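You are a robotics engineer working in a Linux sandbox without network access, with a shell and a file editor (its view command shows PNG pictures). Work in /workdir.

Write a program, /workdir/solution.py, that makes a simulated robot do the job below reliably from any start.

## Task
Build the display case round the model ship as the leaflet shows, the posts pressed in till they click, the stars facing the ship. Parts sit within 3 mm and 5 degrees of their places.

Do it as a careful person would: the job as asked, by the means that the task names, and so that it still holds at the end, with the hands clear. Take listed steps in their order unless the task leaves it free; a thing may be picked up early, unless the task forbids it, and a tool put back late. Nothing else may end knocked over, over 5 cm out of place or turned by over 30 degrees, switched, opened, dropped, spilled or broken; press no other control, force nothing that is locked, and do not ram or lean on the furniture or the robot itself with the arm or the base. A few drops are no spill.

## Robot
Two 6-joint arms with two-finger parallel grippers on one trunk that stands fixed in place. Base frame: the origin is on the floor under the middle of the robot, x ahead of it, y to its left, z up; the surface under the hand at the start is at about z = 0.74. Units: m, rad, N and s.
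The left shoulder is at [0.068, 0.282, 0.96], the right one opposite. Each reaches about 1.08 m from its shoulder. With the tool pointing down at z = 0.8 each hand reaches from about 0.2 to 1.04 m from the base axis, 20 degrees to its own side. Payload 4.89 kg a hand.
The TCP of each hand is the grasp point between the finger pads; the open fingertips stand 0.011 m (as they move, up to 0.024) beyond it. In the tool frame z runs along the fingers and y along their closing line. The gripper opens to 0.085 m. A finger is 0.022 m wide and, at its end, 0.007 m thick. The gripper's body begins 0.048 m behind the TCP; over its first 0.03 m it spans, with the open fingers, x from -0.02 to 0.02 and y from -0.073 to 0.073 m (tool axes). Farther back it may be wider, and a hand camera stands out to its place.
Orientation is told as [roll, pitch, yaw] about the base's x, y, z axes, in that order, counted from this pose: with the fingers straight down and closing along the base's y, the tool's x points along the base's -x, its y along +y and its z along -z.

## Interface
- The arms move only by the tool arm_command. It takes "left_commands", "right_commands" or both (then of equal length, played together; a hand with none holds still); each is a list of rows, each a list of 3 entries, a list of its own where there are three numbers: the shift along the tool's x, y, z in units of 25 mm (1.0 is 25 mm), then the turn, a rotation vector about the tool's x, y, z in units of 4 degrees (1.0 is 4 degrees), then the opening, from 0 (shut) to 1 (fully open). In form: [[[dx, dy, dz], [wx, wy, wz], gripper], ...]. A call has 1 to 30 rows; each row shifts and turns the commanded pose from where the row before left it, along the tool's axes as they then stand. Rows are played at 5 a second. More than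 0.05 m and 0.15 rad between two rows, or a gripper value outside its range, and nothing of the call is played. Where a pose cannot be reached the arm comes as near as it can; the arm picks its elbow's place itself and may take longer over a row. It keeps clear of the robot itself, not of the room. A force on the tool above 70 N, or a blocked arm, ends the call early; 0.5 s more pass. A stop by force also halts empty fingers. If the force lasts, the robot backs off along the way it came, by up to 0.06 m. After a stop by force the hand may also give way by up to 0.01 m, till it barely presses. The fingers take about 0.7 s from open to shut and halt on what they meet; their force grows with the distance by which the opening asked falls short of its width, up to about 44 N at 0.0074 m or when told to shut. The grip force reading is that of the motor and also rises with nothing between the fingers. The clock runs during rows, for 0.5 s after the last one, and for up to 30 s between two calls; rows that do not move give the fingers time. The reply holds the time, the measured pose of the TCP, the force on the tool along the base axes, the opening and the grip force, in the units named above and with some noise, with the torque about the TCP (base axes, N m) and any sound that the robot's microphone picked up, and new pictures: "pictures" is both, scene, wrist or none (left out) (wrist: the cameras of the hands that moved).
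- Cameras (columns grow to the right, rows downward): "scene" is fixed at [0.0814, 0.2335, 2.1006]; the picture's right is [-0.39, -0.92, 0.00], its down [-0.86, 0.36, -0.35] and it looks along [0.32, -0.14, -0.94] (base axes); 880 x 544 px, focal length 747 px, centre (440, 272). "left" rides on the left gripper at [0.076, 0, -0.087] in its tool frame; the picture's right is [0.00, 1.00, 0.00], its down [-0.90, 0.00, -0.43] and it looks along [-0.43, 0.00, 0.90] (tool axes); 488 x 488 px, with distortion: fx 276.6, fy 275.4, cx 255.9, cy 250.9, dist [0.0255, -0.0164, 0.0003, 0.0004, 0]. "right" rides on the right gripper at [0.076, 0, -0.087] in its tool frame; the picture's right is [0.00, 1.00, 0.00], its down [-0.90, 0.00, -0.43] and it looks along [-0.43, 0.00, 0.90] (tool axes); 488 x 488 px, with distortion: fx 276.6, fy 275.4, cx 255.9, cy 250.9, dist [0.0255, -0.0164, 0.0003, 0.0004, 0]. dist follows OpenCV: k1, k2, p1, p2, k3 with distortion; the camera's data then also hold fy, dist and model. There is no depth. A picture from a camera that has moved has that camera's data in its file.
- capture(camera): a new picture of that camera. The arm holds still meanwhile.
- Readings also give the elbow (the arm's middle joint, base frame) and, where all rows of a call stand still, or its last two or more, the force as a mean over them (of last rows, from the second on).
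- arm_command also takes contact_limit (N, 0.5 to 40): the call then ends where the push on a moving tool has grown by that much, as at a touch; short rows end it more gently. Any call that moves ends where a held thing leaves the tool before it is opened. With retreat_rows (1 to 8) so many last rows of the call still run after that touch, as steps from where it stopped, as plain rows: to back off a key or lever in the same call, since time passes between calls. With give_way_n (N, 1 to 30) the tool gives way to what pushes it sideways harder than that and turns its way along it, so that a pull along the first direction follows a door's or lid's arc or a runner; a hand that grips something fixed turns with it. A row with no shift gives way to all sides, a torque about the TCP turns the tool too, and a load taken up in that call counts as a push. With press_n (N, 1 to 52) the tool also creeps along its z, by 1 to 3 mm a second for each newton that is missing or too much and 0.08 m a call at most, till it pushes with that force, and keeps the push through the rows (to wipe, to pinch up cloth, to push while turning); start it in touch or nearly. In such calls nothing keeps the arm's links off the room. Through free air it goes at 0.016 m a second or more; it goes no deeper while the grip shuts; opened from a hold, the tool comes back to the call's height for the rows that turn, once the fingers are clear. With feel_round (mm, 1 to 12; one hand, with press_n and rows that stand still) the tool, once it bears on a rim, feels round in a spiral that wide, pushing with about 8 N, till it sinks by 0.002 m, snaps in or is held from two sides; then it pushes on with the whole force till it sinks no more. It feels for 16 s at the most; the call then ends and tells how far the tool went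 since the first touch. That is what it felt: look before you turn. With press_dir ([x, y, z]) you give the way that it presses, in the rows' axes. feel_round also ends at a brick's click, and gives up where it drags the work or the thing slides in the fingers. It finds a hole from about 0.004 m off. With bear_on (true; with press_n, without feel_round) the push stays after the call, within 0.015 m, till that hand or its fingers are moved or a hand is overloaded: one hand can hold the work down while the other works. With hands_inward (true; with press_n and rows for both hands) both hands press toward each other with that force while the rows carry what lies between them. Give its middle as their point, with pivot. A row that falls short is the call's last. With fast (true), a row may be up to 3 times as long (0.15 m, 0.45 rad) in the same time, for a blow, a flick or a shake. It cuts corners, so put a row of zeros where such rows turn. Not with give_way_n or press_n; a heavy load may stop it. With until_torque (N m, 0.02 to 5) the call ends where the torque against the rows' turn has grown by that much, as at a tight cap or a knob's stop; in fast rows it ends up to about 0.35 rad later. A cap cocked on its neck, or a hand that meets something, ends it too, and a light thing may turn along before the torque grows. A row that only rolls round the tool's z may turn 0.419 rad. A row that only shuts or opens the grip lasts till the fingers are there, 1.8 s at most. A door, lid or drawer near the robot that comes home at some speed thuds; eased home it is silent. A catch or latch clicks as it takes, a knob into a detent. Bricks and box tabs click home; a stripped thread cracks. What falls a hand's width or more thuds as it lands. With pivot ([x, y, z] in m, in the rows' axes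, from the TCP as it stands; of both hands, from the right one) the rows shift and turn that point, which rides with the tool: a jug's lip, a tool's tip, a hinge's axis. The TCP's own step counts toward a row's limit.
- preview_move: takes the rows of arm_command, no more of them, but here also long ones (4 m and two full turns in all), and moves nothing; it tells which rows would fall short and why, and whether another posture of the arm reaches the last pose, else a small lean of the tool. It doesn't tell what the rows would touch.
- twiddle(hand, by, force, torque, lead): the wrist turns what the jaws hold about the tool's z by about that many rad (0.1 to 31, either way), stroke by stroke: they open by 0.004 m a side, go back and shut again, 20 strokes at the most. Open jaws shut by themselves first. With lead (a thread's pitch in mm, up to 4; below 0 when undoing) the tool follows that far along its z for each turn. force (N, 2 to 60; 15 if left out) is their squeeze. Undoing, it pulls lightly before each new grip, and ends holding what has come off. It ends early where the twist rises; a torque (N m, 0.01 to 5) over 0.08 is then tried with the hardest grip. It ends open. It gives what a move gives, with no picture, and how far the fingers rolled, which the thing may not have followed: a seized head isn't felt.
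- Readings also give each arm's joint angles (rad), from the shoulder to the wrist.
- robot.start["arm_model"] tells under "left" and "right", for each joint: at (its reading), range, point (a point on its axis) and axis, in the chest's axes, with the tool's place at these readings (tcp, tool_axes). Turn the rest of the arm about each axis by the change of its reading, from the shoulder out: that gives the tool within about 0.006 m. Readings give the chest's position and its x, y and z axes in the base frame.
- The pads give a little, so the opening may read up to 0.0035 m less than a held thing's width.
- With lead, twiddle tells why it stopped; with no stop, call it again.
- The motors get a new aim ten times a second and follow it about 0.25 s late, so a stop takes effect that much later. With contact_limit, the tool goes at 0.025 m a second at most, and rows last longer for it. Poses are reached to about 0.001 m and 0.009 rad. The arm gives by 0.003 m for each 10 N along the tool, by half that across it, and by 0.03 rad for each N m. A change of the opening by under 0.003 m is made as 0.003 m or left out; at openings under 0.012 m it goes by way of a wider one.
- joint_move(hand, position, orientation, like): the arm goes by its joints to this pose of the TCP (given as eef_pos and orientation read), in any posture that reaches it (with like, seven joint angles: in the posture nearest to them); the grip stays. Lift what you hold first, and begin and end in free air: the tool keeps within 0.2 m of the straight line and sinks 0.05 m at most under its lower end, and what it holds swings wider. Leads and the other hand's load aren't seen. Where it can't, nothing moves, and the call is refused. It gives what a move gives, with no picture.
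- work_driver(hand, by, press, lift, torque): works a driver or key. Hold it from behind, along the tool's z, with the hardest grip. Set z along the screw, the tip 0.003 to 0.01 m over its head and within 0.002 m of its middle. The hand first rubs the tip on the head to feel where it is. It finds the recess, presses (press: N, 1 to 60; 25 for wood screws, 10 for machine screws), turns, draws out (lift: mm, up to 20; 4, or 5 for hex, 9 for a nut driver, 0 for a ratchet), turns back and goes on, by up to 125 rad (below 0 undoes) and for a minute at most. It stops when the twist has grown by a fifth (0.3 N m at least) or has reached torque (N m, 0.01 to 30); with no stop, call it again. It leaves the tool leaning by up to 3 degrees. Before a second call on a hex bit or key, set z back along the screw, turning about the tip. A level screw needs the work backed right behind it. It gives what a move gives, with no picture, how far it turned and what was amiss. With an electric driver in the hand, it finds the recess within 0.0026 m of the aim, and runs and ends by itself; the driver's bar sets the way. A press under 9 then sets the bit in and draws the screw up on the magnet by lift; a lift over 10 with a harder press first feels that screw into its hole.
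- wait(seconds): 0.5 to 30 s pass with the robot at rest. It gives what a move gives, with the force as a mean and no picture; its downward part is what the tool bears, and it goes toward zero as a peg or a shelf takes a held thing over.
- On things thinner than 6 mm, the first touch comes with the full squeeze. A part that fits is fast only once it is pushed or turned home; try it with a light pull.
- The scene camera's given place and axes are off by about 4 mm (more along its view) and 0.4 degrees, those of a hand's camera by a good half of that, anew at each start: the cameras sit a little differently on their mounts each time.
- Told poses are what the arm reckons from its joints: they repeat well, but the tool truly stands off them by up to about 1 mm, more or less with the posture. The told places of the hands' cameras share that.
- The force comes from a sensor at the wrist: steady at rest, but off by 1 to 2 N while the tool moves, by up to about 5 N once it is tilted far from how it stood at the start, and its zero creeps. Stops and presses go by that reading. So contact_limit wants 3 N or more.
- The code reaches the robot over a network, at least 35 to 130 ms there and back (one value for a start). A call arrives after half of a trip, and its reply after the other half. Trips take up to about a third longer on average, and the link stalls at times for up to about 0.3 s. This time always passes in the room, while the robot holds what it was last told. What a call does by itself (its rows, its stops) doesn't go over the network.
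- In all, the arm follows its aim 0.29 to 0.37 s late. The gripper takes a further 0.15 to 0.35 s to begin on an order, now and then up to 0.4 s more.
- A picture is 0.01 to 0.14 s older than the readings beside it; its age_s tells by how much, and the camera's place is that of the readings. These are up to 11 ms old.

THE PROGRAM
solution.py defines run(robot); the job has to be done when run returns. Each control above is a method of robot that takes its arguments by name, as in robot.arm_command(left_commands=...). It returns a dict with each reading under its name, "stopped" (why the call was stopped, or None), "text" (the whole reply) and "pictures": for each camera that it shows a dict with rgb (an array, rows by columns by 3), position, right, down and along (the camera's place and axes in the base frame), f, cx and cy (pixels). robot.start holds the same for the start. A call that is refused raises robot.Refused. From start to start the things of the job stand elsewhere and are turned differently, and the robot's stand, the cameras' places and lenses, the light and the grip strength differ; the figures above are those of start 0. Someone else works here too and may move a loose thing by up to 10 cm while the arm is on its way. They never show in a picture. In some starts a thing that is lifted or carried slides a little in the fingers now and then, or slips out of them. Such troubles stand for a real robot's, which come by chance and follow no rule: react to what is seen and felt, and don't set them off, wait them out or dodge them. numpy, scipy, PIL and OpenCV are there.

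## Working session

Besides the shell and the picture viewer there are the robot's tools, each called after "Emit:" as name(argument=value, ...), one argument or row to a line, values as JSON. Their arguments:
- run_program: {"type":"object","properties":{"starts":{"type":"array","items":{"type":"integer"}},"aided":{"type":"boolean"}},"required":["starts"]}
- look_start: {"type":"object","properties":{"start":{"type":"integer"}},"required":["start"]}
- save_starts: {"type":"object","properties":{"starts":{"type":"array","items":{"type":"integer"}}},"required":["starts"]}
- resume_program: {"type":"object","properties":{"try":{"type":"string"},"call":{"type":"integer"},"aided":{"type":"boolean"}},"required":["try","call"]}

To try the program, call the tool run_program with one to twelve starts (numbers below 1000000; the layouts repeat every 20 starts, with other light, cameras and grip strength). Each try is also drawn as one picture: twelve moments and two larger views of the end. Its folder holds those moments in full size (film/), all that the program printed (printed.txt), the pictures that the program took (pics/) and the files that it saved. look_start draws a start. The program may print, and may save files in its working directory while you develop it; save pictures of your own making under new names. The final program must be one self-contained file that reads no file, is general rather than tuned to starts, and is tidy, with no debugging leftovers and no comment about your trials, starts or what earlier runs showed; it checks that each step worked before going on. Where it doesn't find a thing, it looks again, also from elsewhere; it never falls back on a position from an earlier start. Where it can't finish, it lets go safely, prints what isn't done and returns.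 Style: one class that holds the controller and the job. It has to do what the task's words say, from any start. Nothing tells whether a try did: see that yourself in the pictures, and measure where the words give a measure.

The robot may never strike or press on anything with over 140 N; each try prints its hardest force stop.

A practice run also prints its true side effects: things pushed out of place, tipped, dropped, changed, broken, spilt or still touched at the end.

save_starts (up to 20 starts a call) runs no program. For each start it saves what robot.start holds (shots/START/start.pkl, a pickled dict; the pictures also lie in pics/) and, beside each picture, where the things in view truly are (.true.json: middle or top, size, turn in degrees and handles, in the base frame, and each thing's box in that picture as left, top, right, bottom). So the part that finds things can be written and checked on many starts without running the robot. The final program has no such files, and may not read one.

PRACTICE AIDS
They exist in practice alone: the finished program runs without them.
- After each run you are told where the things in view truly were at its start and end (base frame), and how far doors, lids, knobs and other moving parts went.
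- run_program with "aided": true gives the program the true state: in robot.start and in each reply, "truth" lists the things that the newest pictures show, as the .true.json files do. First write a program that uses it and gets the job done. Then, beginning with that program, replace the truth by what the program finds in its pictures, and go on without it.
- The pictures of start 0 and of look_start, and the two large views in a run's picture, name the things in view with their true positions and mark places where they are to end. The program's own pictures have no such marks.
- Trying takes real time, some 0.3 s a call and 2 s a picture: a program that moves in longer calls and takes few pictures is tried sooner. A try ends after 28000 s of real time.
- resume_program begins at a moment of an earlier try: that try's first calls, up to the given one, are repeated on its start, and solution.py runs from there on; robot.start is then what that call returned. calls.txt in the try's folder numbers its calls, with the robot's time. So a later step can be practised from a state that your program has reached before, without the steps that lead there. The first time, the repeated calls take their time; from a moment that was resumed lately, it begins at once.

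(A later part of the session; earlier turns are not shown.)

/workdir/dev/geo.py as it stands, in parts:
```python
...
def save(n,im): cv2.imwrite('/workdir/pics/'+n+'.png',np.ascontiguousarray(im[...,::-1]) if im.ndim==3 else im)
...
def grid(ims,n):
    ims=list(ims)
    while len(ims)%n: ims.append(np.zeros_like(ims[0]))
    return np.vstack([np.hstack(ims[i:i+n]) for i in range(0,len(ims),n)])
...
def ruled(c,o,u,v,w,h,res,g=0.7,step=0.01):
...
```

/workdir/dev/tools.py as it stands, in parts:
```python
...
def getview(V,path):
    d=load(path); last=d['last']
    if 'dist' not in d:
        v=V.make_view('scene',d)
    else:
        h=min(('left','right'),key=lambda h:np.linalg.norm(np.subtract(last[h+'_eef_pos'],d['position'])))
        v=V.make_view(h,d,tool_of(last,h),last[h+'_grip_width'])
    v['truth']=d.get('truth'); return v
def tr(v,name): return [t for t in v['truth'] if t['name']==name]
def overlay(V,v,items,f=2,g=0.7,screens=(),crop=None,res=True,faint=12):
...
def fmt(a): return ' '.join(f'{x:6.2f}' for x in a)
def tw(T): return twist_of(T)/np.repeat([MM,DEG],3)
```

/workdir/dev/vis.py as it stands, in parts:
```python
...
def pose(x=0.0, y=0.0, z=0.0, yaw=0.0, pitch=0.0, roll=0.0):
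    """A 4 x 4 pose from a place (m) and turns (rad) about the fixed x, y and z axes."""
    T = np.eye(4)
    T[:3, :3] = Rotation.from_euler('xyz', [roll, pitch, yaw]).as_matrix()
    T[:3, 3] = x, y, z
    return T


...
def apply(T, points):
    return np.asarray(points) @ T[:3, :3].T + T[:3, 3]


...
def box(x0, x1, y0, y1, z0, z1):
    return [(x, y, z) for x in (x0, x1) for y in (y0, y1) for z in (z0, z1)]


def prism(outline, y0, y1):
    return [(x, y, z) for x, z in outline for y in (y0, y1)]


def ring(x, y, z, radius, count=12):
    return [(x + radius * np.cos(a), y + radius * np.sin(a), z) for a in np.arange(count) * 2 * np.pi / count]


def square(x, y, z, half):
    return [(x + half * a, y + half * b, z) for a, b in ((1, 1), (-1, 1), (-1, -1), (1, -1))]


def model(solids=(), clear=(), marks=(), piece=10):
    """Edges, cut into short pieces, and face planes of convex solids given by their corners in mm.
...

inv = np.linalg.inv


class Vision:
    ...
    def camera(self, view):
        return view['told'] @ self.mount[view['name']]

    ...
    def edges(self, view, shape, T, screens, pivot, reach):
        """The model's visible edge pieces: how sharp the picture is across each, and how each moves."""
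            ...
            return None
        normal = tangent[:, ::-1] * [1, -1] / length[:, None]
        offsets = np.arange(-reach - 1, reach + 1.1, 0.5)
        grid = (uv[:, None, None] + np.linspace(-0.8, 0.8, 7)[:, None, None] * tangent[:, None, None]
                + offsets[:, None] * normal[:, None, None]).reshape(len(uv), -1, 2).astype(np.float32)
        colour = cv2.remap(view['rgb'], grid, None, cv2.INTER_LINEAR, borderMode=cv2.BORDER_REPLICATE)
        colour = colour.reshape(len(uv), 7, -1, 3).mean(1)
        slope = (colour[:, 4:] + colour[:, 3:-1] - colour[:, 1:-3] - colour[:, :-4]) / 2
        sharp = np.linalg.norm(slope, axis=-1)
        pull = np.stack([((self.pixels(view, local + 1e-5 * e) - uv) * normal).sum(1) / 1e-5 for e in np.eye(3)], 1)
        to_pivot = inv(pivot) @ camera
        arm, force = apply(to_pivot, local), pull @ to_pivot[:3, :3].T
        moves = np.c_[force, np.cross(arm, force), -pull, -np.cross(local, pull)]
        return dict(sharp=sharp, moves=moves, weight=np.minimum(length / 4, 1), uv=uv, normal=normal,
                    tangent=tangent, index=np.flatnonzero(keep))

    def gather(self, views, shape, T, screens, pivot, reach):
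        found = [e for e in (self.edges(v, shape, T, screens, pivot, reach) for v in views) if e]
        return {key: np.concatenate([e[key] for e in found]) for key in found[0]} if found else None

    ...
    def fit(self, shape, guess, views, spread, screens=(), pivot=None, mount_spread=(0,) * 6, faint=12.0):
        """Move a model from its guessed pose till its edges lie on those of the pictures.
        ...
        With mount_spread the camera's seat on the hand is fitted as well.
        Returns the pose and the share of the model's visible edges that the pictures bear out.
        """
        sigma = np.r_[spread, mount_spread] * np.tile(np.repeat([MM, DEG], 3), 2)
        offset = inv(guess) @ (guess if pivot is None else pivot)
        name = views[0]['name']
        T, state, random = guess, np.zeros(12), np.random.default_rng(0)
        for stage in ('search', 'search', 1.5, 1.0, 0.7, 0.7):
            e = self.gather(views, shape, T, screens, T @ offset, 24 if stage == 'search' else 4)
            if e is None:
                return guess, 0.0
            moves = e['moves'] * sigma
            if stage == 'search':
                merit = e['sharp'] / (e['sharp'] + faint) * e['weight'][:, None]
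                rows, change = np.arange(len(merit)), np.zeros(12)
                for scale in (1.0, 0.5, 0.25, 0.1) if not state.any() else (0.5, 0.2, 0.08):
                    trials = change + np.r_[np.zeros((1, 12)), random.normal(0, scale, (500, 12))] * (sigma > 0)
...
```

View /workdir/pics/a.png

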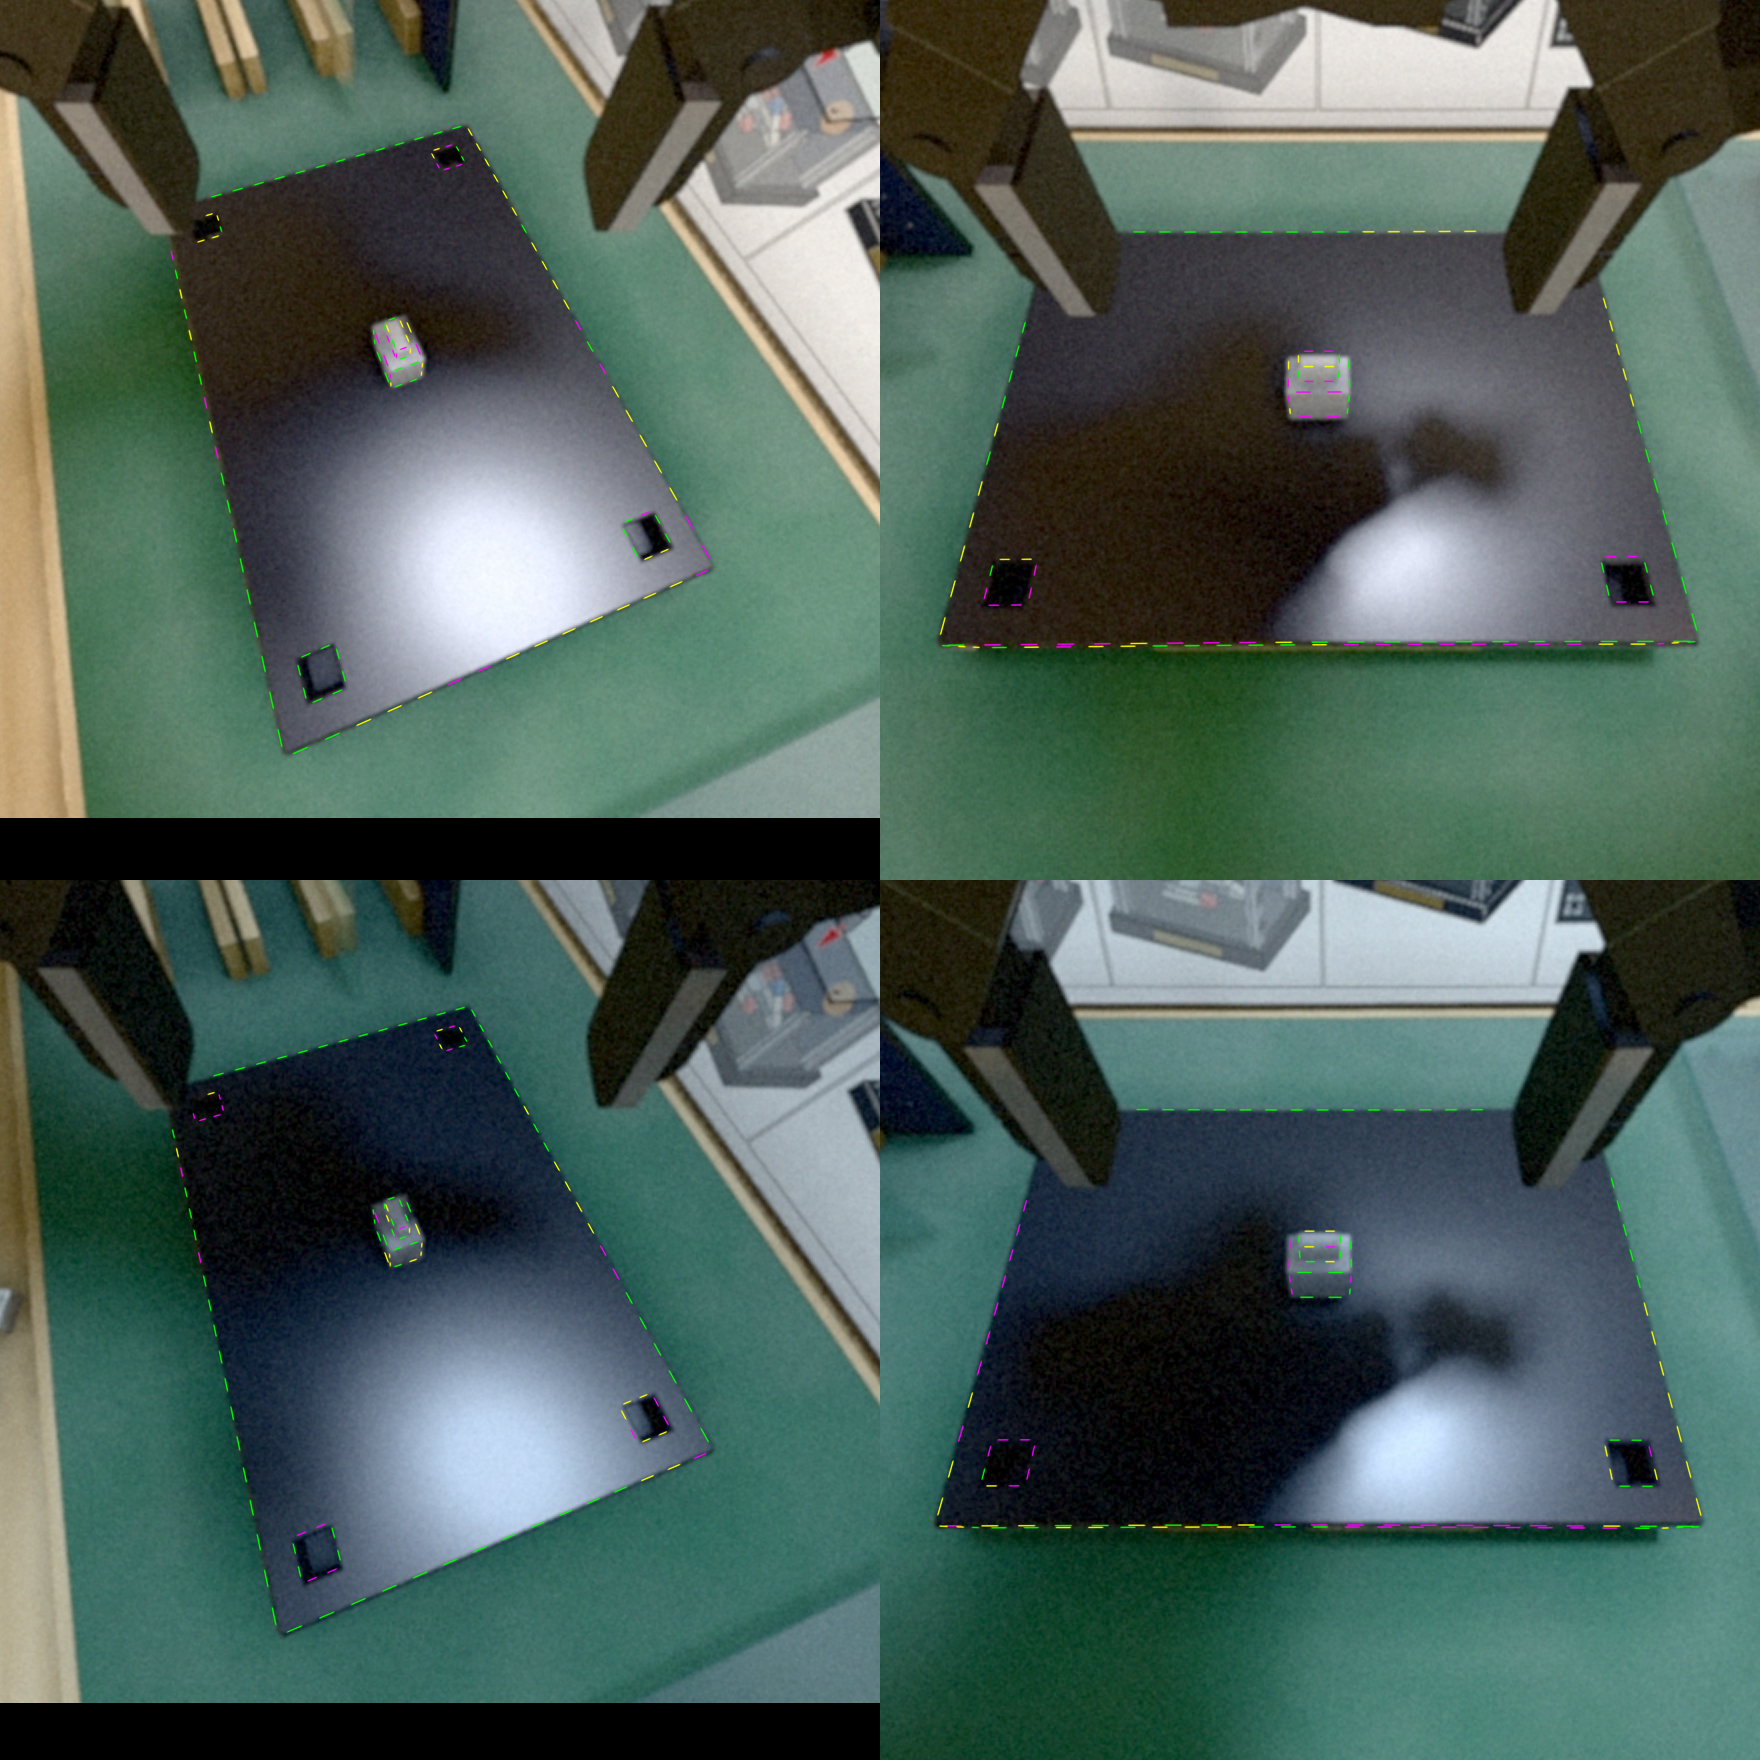

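```bash
cd /workdir/dev && python - <<'EOF'
import re
s=open('vis.py').read()
s=s.replace("sharp = np.linalg.norm(slope, axis=-1)","sharp = np.linalg.norm(slope @ shape.get('channels', np.eye(3)), axis=-1)")
open('vis.py','w').write(s)
EOF
cat > t3.py <<'EOF'
from tools import *
import sys
def plm(kind):
    top=[(72,102,-1),(-72,102,-1),(-72,-102,-1),(72,-102,-1)]
    if kind=='outline': return model(marks=[top])
    return model([box(-72,72,-102,102,-23.5,-1)])
def run(label,PL,g,verbose=False):
  E=[];S=[];R=[]
  for s in (1,2,7,9,14,16):
    for h in ('left','right'):
      V=Vision(); vs=[getview(V,f'../runs/008_start{s}/cal_{h}{i}.pkl') for i in range(4)]
      M=inv(vs[0]['tool'])@vs[0]['told']
      for v in vs:
          v['told']=v['tool']@M
          if g!=1: v['rgb']=((v['rgb']/100)**g*100).astype(np.float32)
      t=tr(vs[0],'black plinth')[0]; T0=pose(t['centre'][0],t['centre'][1],0.7725)
      T,q=V.fit(PL,T0,vs,(1,1,0,0,0,.5),mount_spread=(2,2,6,.3,.3,.3),faint=6)
      T,q=V.fit(PL,T,vs,(2,2,0,0.1,0.1,1),mount_spread=(2,2,3,.3,.3,.3),faint=6)
      N=M@V.mount[h]; E.append(tw(inv(T0)@T)); R.append(np.median(np.abs(V.dbg['miss'])))
      if verbose: print(s,h[0],fmt(E[-1]),'|',fmt(tw(V.mount[h])),'q %.2f'%q,'rms %.2f'%R[-1],fmt(N[:3,3]*1000))
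      for v in vs:
          T1,q=V.fit(PL,T,[v],(1,1,0,0,0,.3),faint=6); S.append(tw(inv(T)@T1))
  print(label,'abs',fmt(np.sqrt(np.mean(np.square(E),0))[[0,1,5]]),'single',fmt(np.sqrt(np.mean(np.square(S),0))[[0,1,5]]),fmt(np.abs(S).max(0)[[0,1,5]]),'res %.2f %.2f'%(np.mean(R),np.max(R)))
if __name__=='__main__':
  for kind in ('outline','box'):
    for name,ch in (('rgb',np.eye(3)),('green',np.array([[-.5],[1],[-.5]])*2),('g-r',np.array([[-1],[1],[0]])*1.5),('green2',np.array([[-.65],[1],[-.3]])*2)):
      for g in (1,2):
        PL=plm(kind); PL['channels']=ch; run(f'{kind} {name} {g}',PL,g)
EOF
python t3.py
```

```text
outline rgb 1 abs   0.38   0.50   0.09 single   0.31   0.30   0.15   1.05   1.13   0.38 res 0.24 0.34
outline rgb 2 abs   0.25   0.48   0.09 single   0.27   0.23   0.15   0.94   1.12   0.34 res 0.25 0.32
outline green 1 abs   0.19   0.42   0.09 single   0.13   0.08   0.03   0.52   0.25   0.09 res 0.14 0.22
outline green 2 abs   0.23   0.41   0.09 single   0.14   0.11   0.04   0.42   0.42   0.09 res 0.13 0.17
outline g-r 1 abs   0.21   0.42   0.10 single   0.23   0.09   0.04   0.81   0.42   0.09 res 0.17 0.24
outline g-r 2 abs   0.20   0.43   0.09 single   0.13   0.11   0.04   0.37   0.48   0.10 res 0.13 0.17
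outline green2 1 abs   0.19   0.43   0.10 single   0.15   0.11   0.03   0.54   0.43   0.11 res 0.14 0.20
outline green2 2 abs   0.22   0.42   0.09 single   0.12   0.11   0.04   0.33   0.45   0.09 res 0.13 0.17
box rgb 1 abs   0.27   0.50   0.20 single   0.37   0.30   0.17   1.10   1.03   0.45 res 0.31 0.38
box rgb 2 abs   0.30   0.45   0.15 single   0.57   0.40   0.13   1.30   1.25   0.31 res 0.34 0.42
box green 1 abs   0.19   0.44   0.10 single   0.14   0.11   0.03   0.57   0.51   0.10 res 0.17 0.27
box green 2 abs   0.24   0.42   0.10 single   0.14   0.13   0.04   0.30   0.60   0.09 res 0.17 0.26
box g-r 1 abs   0.21   0.42   0.09 single   0.23   0.09   0.04   0.85   0.42   0.12 res 0.20 0.28
box g-r 2 abs   0.20   0.42   0.11 single   0.27   0.12   0.04   1.68   0.49   0.12 res 0.16 0.25
box green2 1 abs   0.19   0.43   0.10 single   0.14   0.11   0.03   0.57   0.40   0.13 res 0.17 0.26
box green2 2 abs   0.23   0.43   0.09 single   0.12   0.15   0.04   0.31   0.68   0.10 res 0.16 0.23
```

```bash
cd /workdir/dev && cat >> tools.py <<'EOF'
GREEN=np.array([[-1.],[2.],[-1.]])
PLO=model(marks=[[(72,102,-1),(-72,102,-1),(-72,-102,-1),(72,-102,-1)]]); PLO['channels']=GREEN
class Run:
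    def __init__(s,d):
        s.d=d; s.V=V=Vision(); s.M={}; s.off={}; s.P={}
        for h in ('left','right'):
            vs=[getview(V,f'{d}/cal_{h}{i}.pkl') for i in range(4)]
            s.M[h]=M=inv(vs[0]['tool'])@vs[0]['told']
            for v in vs: v['told']=v['tool']@M
            t=tr(vs[0],'black plinth')[0]; T0=pose(t['centre'][0],t['centre'][1],0.7725)
            T,q=V.fit(PLO,T0,vs,(1,1,0,0,0,.5),mount_spread=(2,2,6,.3,.3,.3),faint=6)
            T,q=V.fit(PLO,T,vs,(2,2,0,0.1,0.1,1),mount_spread=(2,2,3,.3,.3,.3),faint=6)
            s.off[h]=T[:3,3]-T0[:3,3]; s.P[h]=T; s.board=T0[:3,3]+[0.005,0,-0.0235]
    def view(s,n):
        v=getview(s.V,f'{s.d}/{n}.pkl')
        if v['name']!='scene': v['told']=v['tool']@s.M[v['name']]
        return v
    def cam(s,v):
        C=s.V.camera(v); return dict(rgb=v['rgb'].astype(np.uint8),position=C[:3,3]-s.off.get(v['name'],0),right=C[:3,0],down=C[:3,1],along=C[:3,2],f=v['focal'][0],fy=v['focal'][1],cx=v['centre'][0],cy=v['centre'][1],dist=v['dist'])
EOF
cat > t4.py <<'EOF'
from tools import *
import geo
r=Run('../runs/008_start2'); b=r.board; ims=[]
v=r.view('post_pre1'); c=r.cam(v)
for z in (0.855,0.764):
    ims.append(geo.ruled(c,[b[0]-0.1,-0.225,z],(0,-1,0),(-1,0,0),0.05,0.05,0.05/580,step=0.005))
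ims.append(geo.ruled(c,[b[0]-0.1,-0.165,0.764],(0,-1,0),(-1,0,0),0.05,0.05,0.05/580,step=0.005))
v=r.view('post_held1'); c=r.cam(v)
ims.append(geo.ruled(c,[b[0]-0.108,-0.225,0.85],(0,-1,0),(0,0,-1),0.05,0.05,0.05/580,step=0.005))
ims.append(geo.ruled(c,[b[0]-0.108,-0.285,0.85],(0,-1,0),(0,0,-1),0.05,0.05,0.05/580,step=0.005))
v=r.view('post_over1'); c=r.cam(v); p=v['tool'][:3,3]-r.off['right']
ims.append(geo.ruled(c,p+[-0.008,0,-0.08],(0,-1,0),(0,0,-1),0.05,0.05,0.05/580,step=0.005))
save('a',grid([i[:579,:579] for i in ims],3))
EOF
python t4.py
```

```text
(no output)
```

View /workdir/pics/a.png

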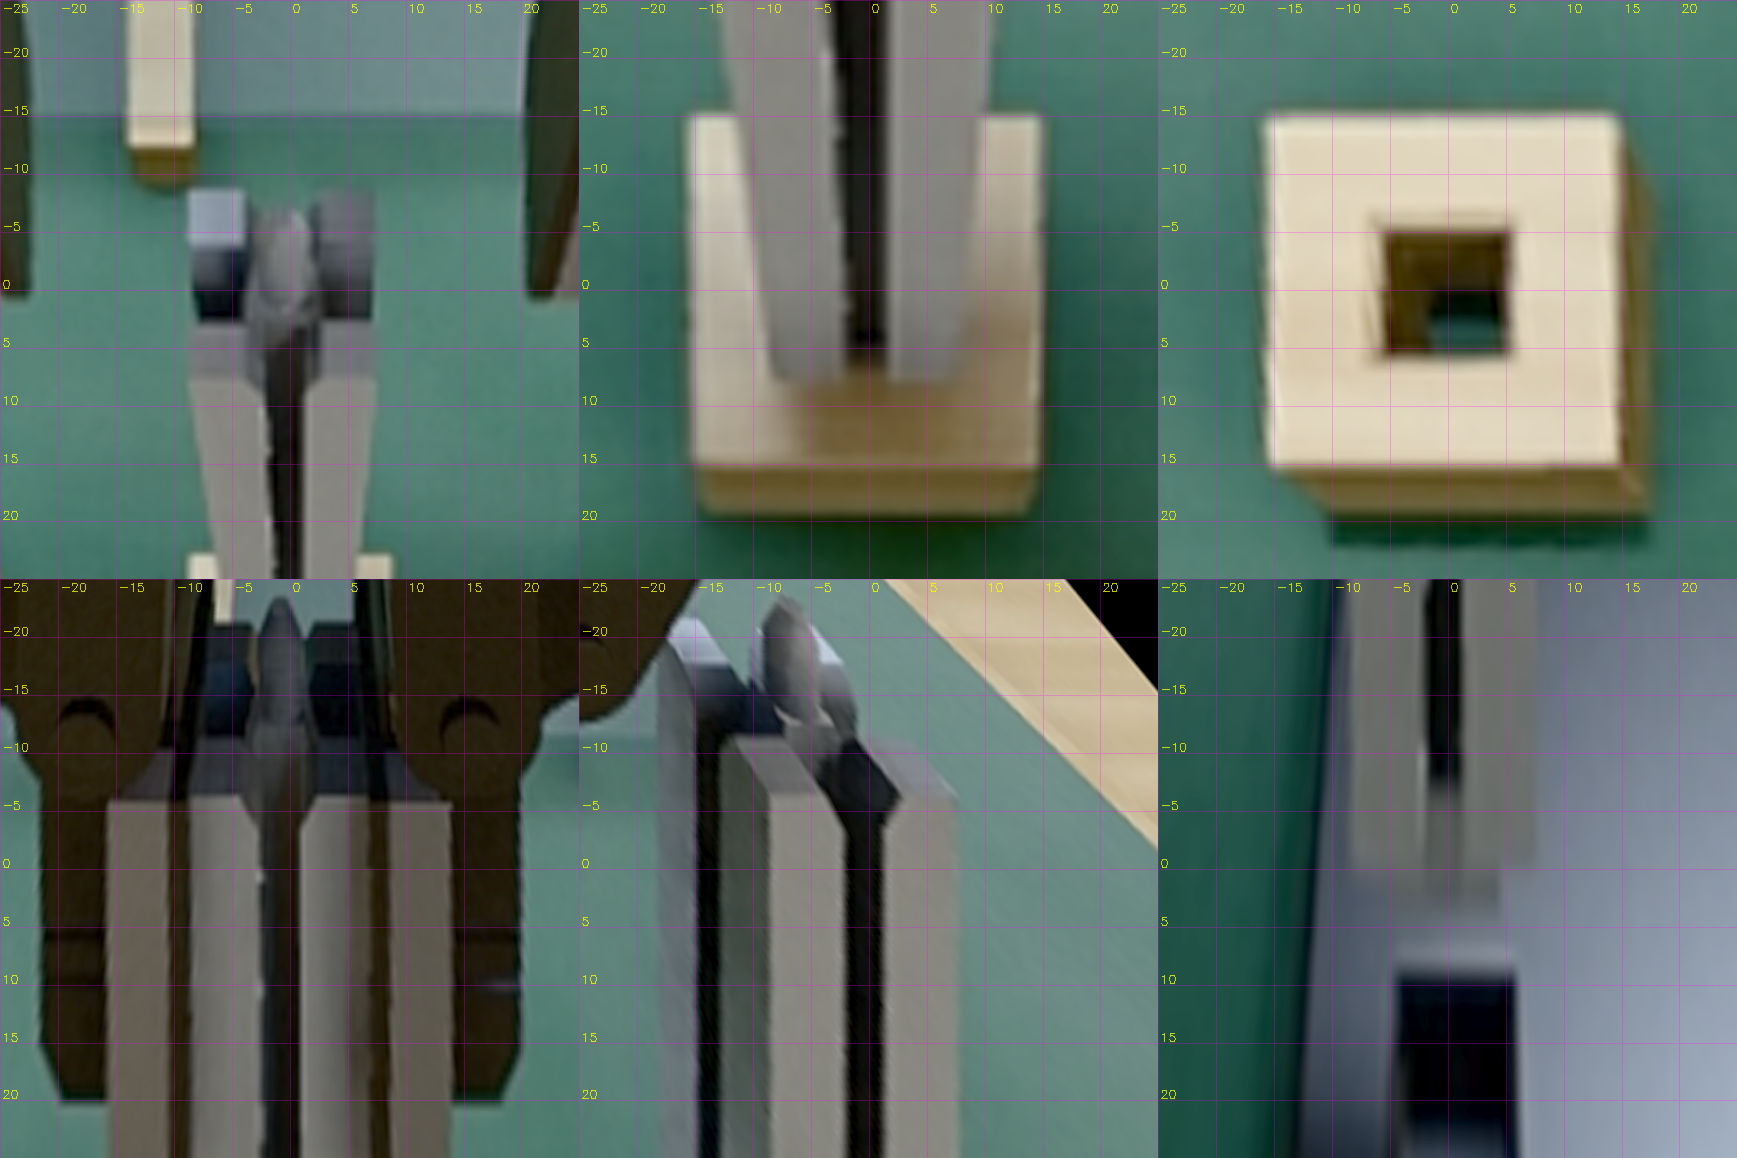

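```bash
cd /workdir/dev && cat > t4.py <<'EOF'
from tools import *
import geo
ims=[]
for s,h in ((2,'right'),(9,'right'),(7,'right'),(2,'left')):
    r=Run(f'../runs/008_start{s}'); r.off={}
    v=r.view(f'cal_{h}0'); c=r.cam(v); T=v['tool']
    for y in (-0.045,0.045):
        ims.append(geo.ruled(c,apply(T,[0.011,y,-0.01]),-T[:3,1],T[:3,2],0.03,0.06,0.03/430,step=0.005,g=0.55))
save('a',grid([i[:850,:429] for i in ims],4))
EOF
python t4.py
```

```text
(no output)
```

View /workdir/pics/a.png

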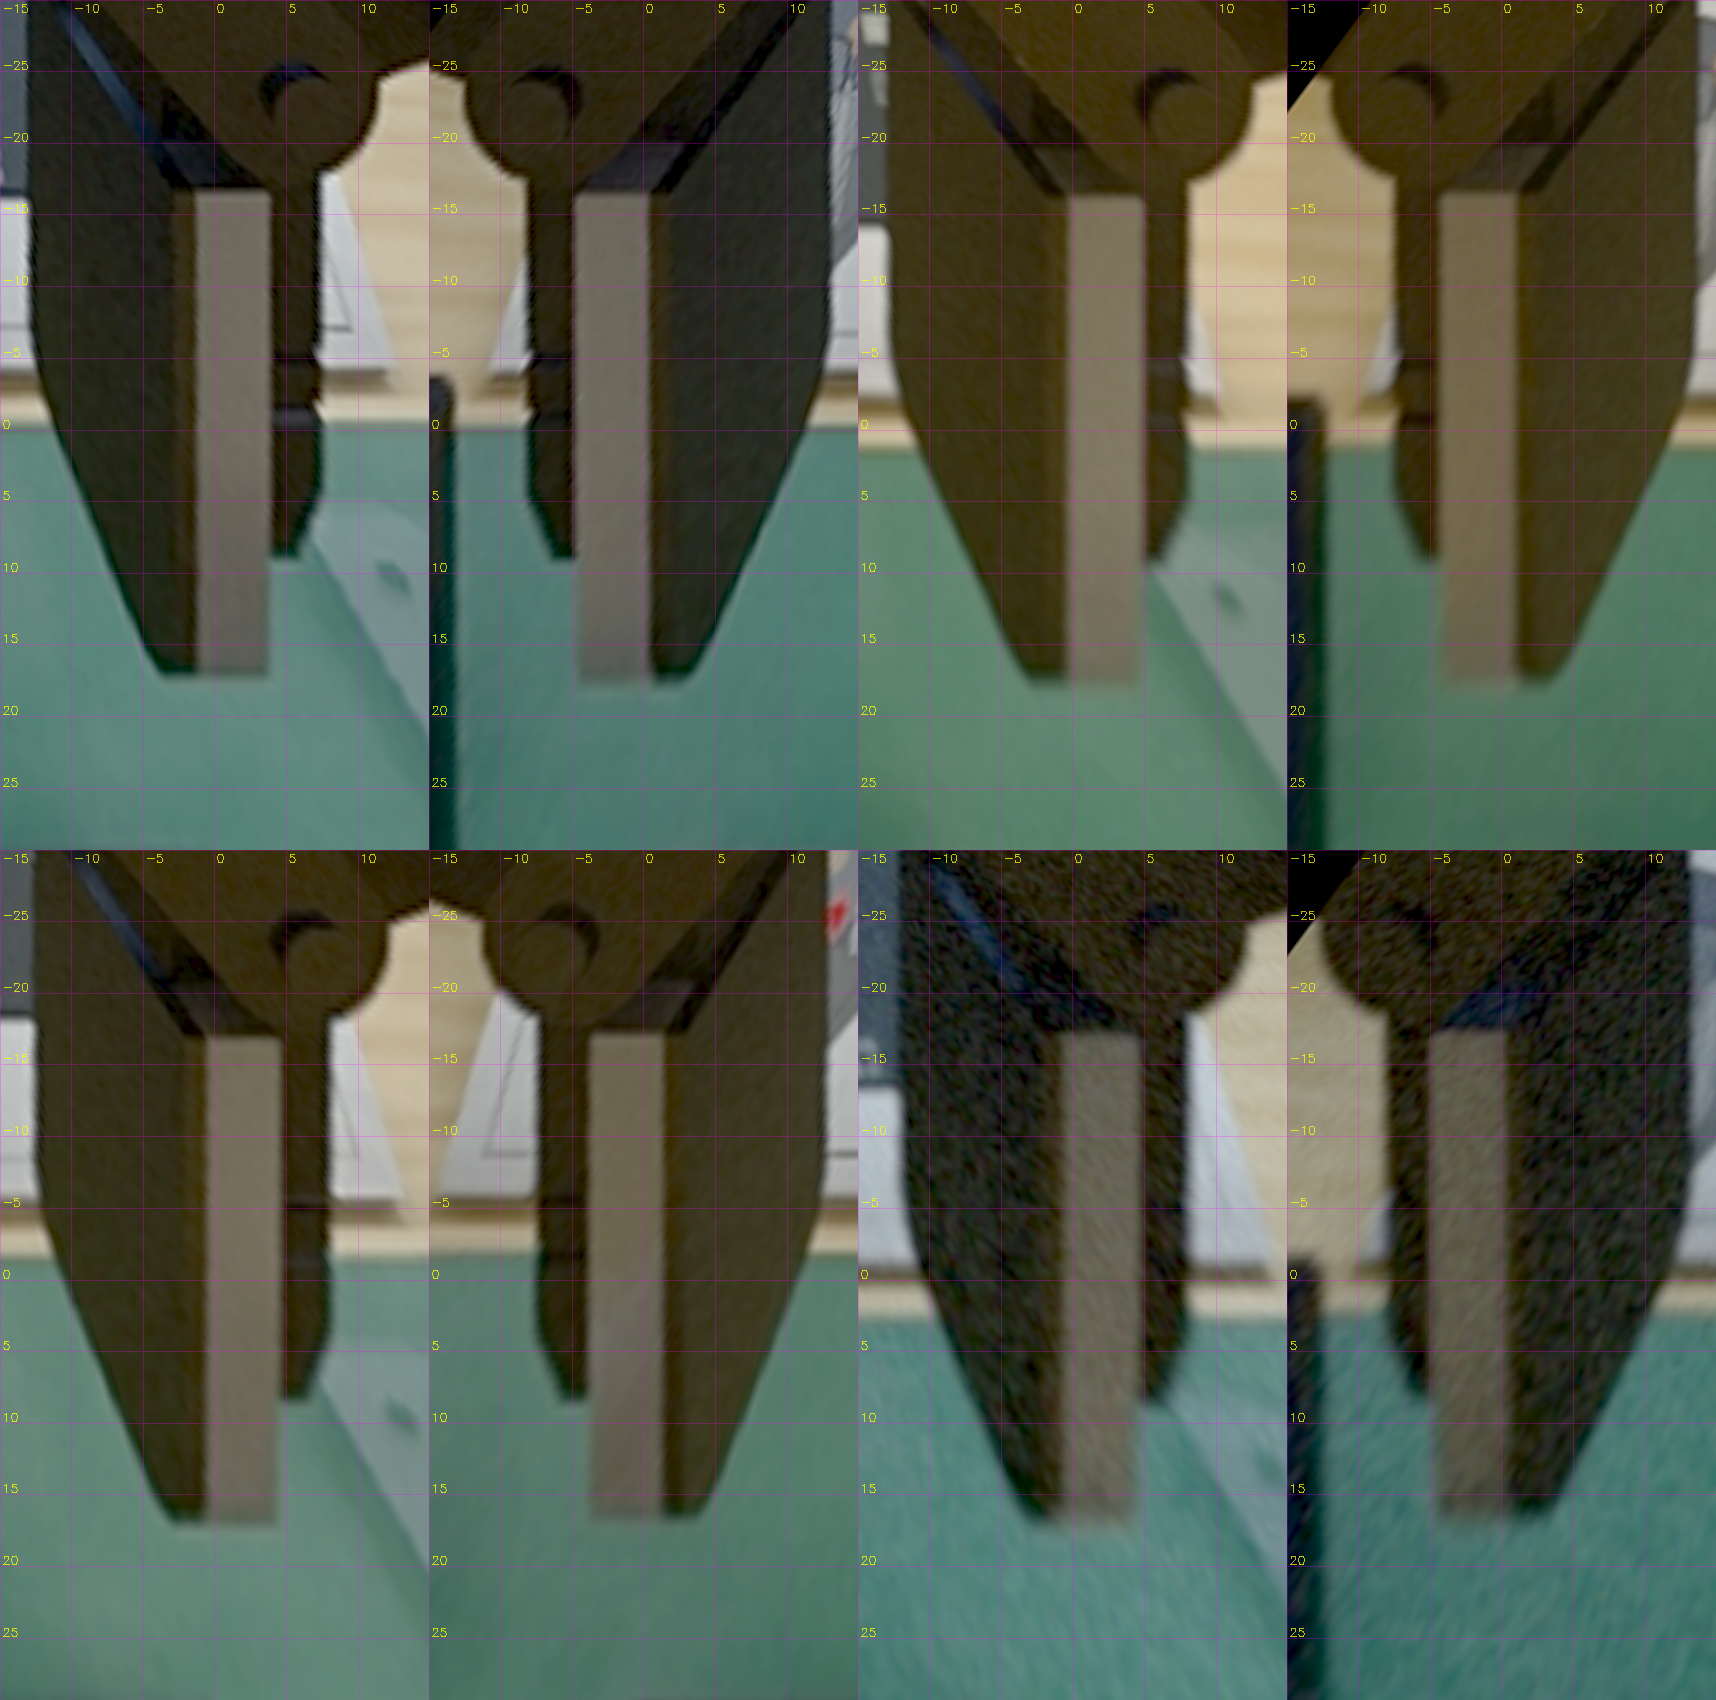

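```bash
cd /workdir/dev && python - <<'EOF'
s=open('vis.py').read()
s=s.replace("""    def gather(self, views, shape, T, screens, pivot, reach):
        found = [e for e in (self.edges(v, shape, T, screens, pivot, reach) for v in views) if e]
""","""    def gather(self, views, shape, T, screens, pivot, reach, with_pads=False):
        found = [e for e in (self.edges(v, shape, T, screens, pivot, reach) for v in views) if e]
        for view in views if with_pads else ():
            pads = self.edges(dict(view, screens=[]), PADS, view['tool'], [], pivot, reach)
            pads['moves'][:, :6] = 0
            found.append(pads)
""")
s=s.replace("24 if stage == 'search' else 4)","24 if stage == 'search' else 4, any(mount_spread))")
s=s.replace("inv = np.linalg.inv\n","""inv = np.linalg.inv
PADS = model(marks=[[(11, s * y, z) for y, z in ((44.1, -26.7), (49.2, -26.7), (49.2, 7.2), (44.1, 7.2))] for s in (1, -1)], piece=6)
""")
open('vis.py','w').write(s)
s=open('tools.py').read()
s=s.replace("""T,q=V.fit(PLO,T0,vs,(1,1,0,0,0,.5),mount_spread=(2,2,6,.3,.3,.3),faint=6)
            T,q=V.fit(PLO,T,vs,(2,2,0,0.1,0.1,1),mount_spread=(2,2,3,.3,.3,.3),faint=6)""","""T,q=V.fit(PLO,T0,vs,(1,1,1,0,0,.5),mount_spread=(2,2,6,.3,.3,.3),faint=6)
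            T,q=V.fit(PLO,T,vs,(2,2,2,0.1,0.1,1),mount_spread=(2,2,3,.3,.3,.3),faint=6); s.q=q""")
open('tools.py','w').write(s)
EOF
cat > t4.py <<'EOF'
from tools import *
for s in (1,2,7,9,14,16):
    r=Run(f'../runs/008_start{s}')
    for h in ('left','right'):
        V=r.V; vs=[r.view(f'cal_{h}{i}') for i in range(4)]
        out=[]
        for v in vs:
            T1,q=V.fit(PLO,r.P[h],[v],(1,1,0,0,0,.3),faint=6); out.append(tw(inv(r.P[h])@T1)[[0,1]])
        v=dict(vs[0],screens=[]); T1,q=V.fit(PADS,v['tool'],[v],(1,1,1,0,0,0),faint=6)
        print(s,h[0],fmt(r.off[h]*1000),fmt(tw(r.P[h])[3:]),'|',fmt(np.ravel(out)),'| pads',fmt(tw(inv(v['tool'])@T1)[:3]),'%.2f %.2f'%(q,np.median(np.abs(V.dbg['miss']))))
EOF
python t4.py
```

```text
1 l   0.09   0.02   0.15   0.01  -0.05   0.07 |  -0.11  -0.13   0.02   0.03   0.07  -0.04  -0.00   0.13 | pads   0.00  -0.00  -0.02 0.93 0.03
1 r   0.54  -0.91  -0.34  -0.00   0.01   0.04 |  -0.35  -0.13   0.02   0.07   0.11  -0.03  -0.09   0.04 | pads   0.01  -0.00  -0.02 0.93 0.13
2 l  -0.02  -0.27  -1.46   0.02   0.01  -0.02 |  -0.18  -0.09  -0.02  -0.05  -0.09  -0.05   0.28   0.20 | pads   0.01  -0.01  -0.04 0.93 0.13
2 r   0.09  -0.54   0.08  -0.01   0.01  -0.09 |  -0.02   0.20   0.02  -0.02  -0.04  -0.04   0.59  -0.02 | pads   0.01   0.01  -0.02 0.93 0.08
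7 l  -0.01   0.07  -0.25  -0.04   0.01   0.08 |   0.10  -0.00  -0.08  -0.00  -0.08   0.08   0.26  -0.11 | pads   0.02  -0.01  -0.03 0.93 0.06
7 r   0.02  -0.03  -0.21   0.03   0.01   0.06 |   0.35  -0.24  -0.06   0.01   0.00   0.03  -0.07   0.05 | pads   0.00  -0.00  -0.00 0.93 0.03
9 l  -0.05  -0.35   0.18  -0.03  -0.00   0.02 |  -0.04   0.10  -0.02  -0.01  -0.04   0.01   0.33  -0.17 | pads   0.01  -0.00  -0.03 0.93 0.09
9 r  -0.25   0.13  -0.07   0.02   0.01   0.11 |  -0.38  -0.23  -0.03   0.07   0.02  -0.01   0.12   0.00 | pads   0.02   0.01  -0.04 0.93 0.05
14 l   0.01  -0.26  -0.39  -0.01   0.02  -0.02 |  -0.08  -0.18  -0.06  -0.02  -0.04  -0.05   0.22   0.17 | pads   0.03  -0.02  -0.07 0.93 0.08
14 r  -0.02   0.61  -0.29   0.00   0.00   0.19 |   0.04  -0.37  -0.08   0.03   0.01   0.06   0.39  -0.03 | pads   0.01   0.01  -0.02 0.93 0.04
16 l  -0.00  -0.58  -0.16  -0.00  -0.01  -0.00 |   0.02  -0.17  -0.12   0.02  -0.02   0.00   0.12   0.05 | pads   0.02  -0.01  -0.06 0.93 0.06
16 r  -0.18  -0.12  -0.34   0.03  -0.02   0.03 |  -0.03   0.04   0.01  -0.07  -0.08  -0.04   0.23   0.21 | pads   0.01   0.01  -0.02 0.93 0.06
```

```bash
cd /workdir/dev && cat > models.py <<'EOF'
from vis import *
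def slope(x0, x1, y0, y1, z0):
    return prism([(x0, z0), (x0, z0 + 1.7), (x1, z0 + 9.6), (x1, z0)], y0, y1)
# origin: mouth of the slot underneath, x towards the tail
SHIP = model([slope(-57, -33, -8, 8, 0), box(-33, 39, -8, 8, 0, 9.6), slope(-33, -17, -8, 8, 9.6), box(-17, 23, -8, 8, 9.6, 19.2),
              slope(-17, -1, -8, 8, 19.2), box(-1, 23, -8, 8, 19.2, 28.8), box(23, 39, -8, 8, 9.6, 19.2)]
             + [part for s in (1, -1) for part in (slope(-25, -9, s * 24, s * 40, 0), box(-9, 39, s * 24, s * 40, 0, 9.6), box(-1, 23, s * 8, s * 32, 9.6, 12.8))], piece=8)
POST = model([box(a * 1.8, a * 8, b * 1.8, b * 8, 0, 88) + box(a * 3, a * 8, b * 3, b * 8, 91, 91) for a in (1, -1) for b in (1, -1)]
             + [box(-3, 3, -3, 3, 0, 88), box(-5, 5, -5, 5, -12, 0)], piece=10)
HOLDER = model([box(-15, 15, -15, 15, 0, 15)])
RACK = model([box(s * 1.8, s * 8, -35, 35, 0, 24) for s in (1, -1)])
def panel(n, clear): return model(**{'clear' if clear else 'solids': [box(-n / 2, n / 2, -1.5, 1.5, 0, 90)]}, piece=15)
COVER = model([ring(0, 0, 3, 11, 16) + ring(0, 0, 26, 11, 16)], marks=[[(68, 98, 3), (-68, 98, 3), (-68, -98, 3), (68, -98, 3)]] + [ring(56 * a, 86 * b, 3, 3, 8) for a in (1, -1) for b in (1, -1)], piece=15)
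def ship_truth(t):
    return pose(*t['centre'], yaw=np.radians(t['yaw']+180)) @ pose(0.009, 0, -0.0152)
EOF
cat > t5.py <<'EOF'
from tools import *
from models import *
ims=[]
for s in (1,2,7,9,14,16):
    r=Run(f'../runs/008_start{s}'); V=r.V
    vs=[r.view(n) for n in ('ship_hi0','ship_lo0')]
    T0=ship_truth(tr(vs[0],'model ship')[0]); T0[:3,3]+=r.off['left']
    for use in (vs[:1],vs[1:],vs):
        T,q=V.fit(SHIP,T0,use,(2,2,2,4,4,2)); print(s,len(use),fmt(tw(inv(T0)@T)),'%.2f %.2f'%(q,np.median(np.abs(V.dbg['miss']))),'z',round(T[2,3],4))
    ims.append(overlay(V,vs[1],[(SHIP,T)],f=3.3,crop=(580,700)))
save('a',grid(ims,3))
EOF
python t5.py
```

```text
1 1  -0.06  -0.06   0.79   0.16  -0.25  -0.03 0.95 0.19 z 0.7497
1 1   0.11   0.04   0.43   0.25   0.24   0.15 0.83 0.23 z 0.7494
1 2  -0.02  -0.04   0.71   0.11   0.10   0.04 0.90 0.23 z 0.7497
2 1  -0.36   0.24   0.32   0.10  -0.96  -0.25 0.92 0.23 z 0.7387
2 1  -0.76   0.60   0.68  -0.09   0.53  -0.14 0.91 0.25 z 0.739
2 2  -0.64   0.41   0.77   0.04   0.16  -0.30 0.91 0.29 z 0.7391
7 1   0.21  -0.25   0.53   0.00   0.13   0.06 0.94 0.12 z 0.7491
7 1   0.20  -0.19   0.65  -0.00   0.63   0.09 0.91 0.16 z 0.7492
7 2   0.18  -0.22   0.70  -0.04   0.27   0.07 0.93 0.17 z 0.7493
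9 1  -0.06  -0.14   0.11   0.13   0.17  -0.31 0.86 0.14 z 0.7491
9 1   0.01  -0.24  -0.03   0.10   0.07  -0.32 0.86 0.22 z 0.749
9 2  -0.04  -0.21  -0.03   0.13   0.13  -0.33 0.87 0.19 z 0.749
14 1  -0.01   2.24  -0.16   7.88   0.14  -0.34 0.89 0.33 z 0.7453
14 1   0.31   2.06  -0.21   7.89   0.68  -0.40 0.81 0.32 z 0.7452
14 2   0.06   2.17   0.17   8.05   0.48  -0.34 0.86 0.37 z 0.7456
16 1  -0.02  -0.29   1.28  -0.70  -0.10   0.11 0.91 0.30 z 0.7499
16 1   0.08  -0.23   0.68  -0.21   0.55  -0.06 0.87 0.35 z 0.7493
16 2   0.04  -0.19   0.87  -0.33   0.24   0.02 0.91 0.31 z 0.7495
```

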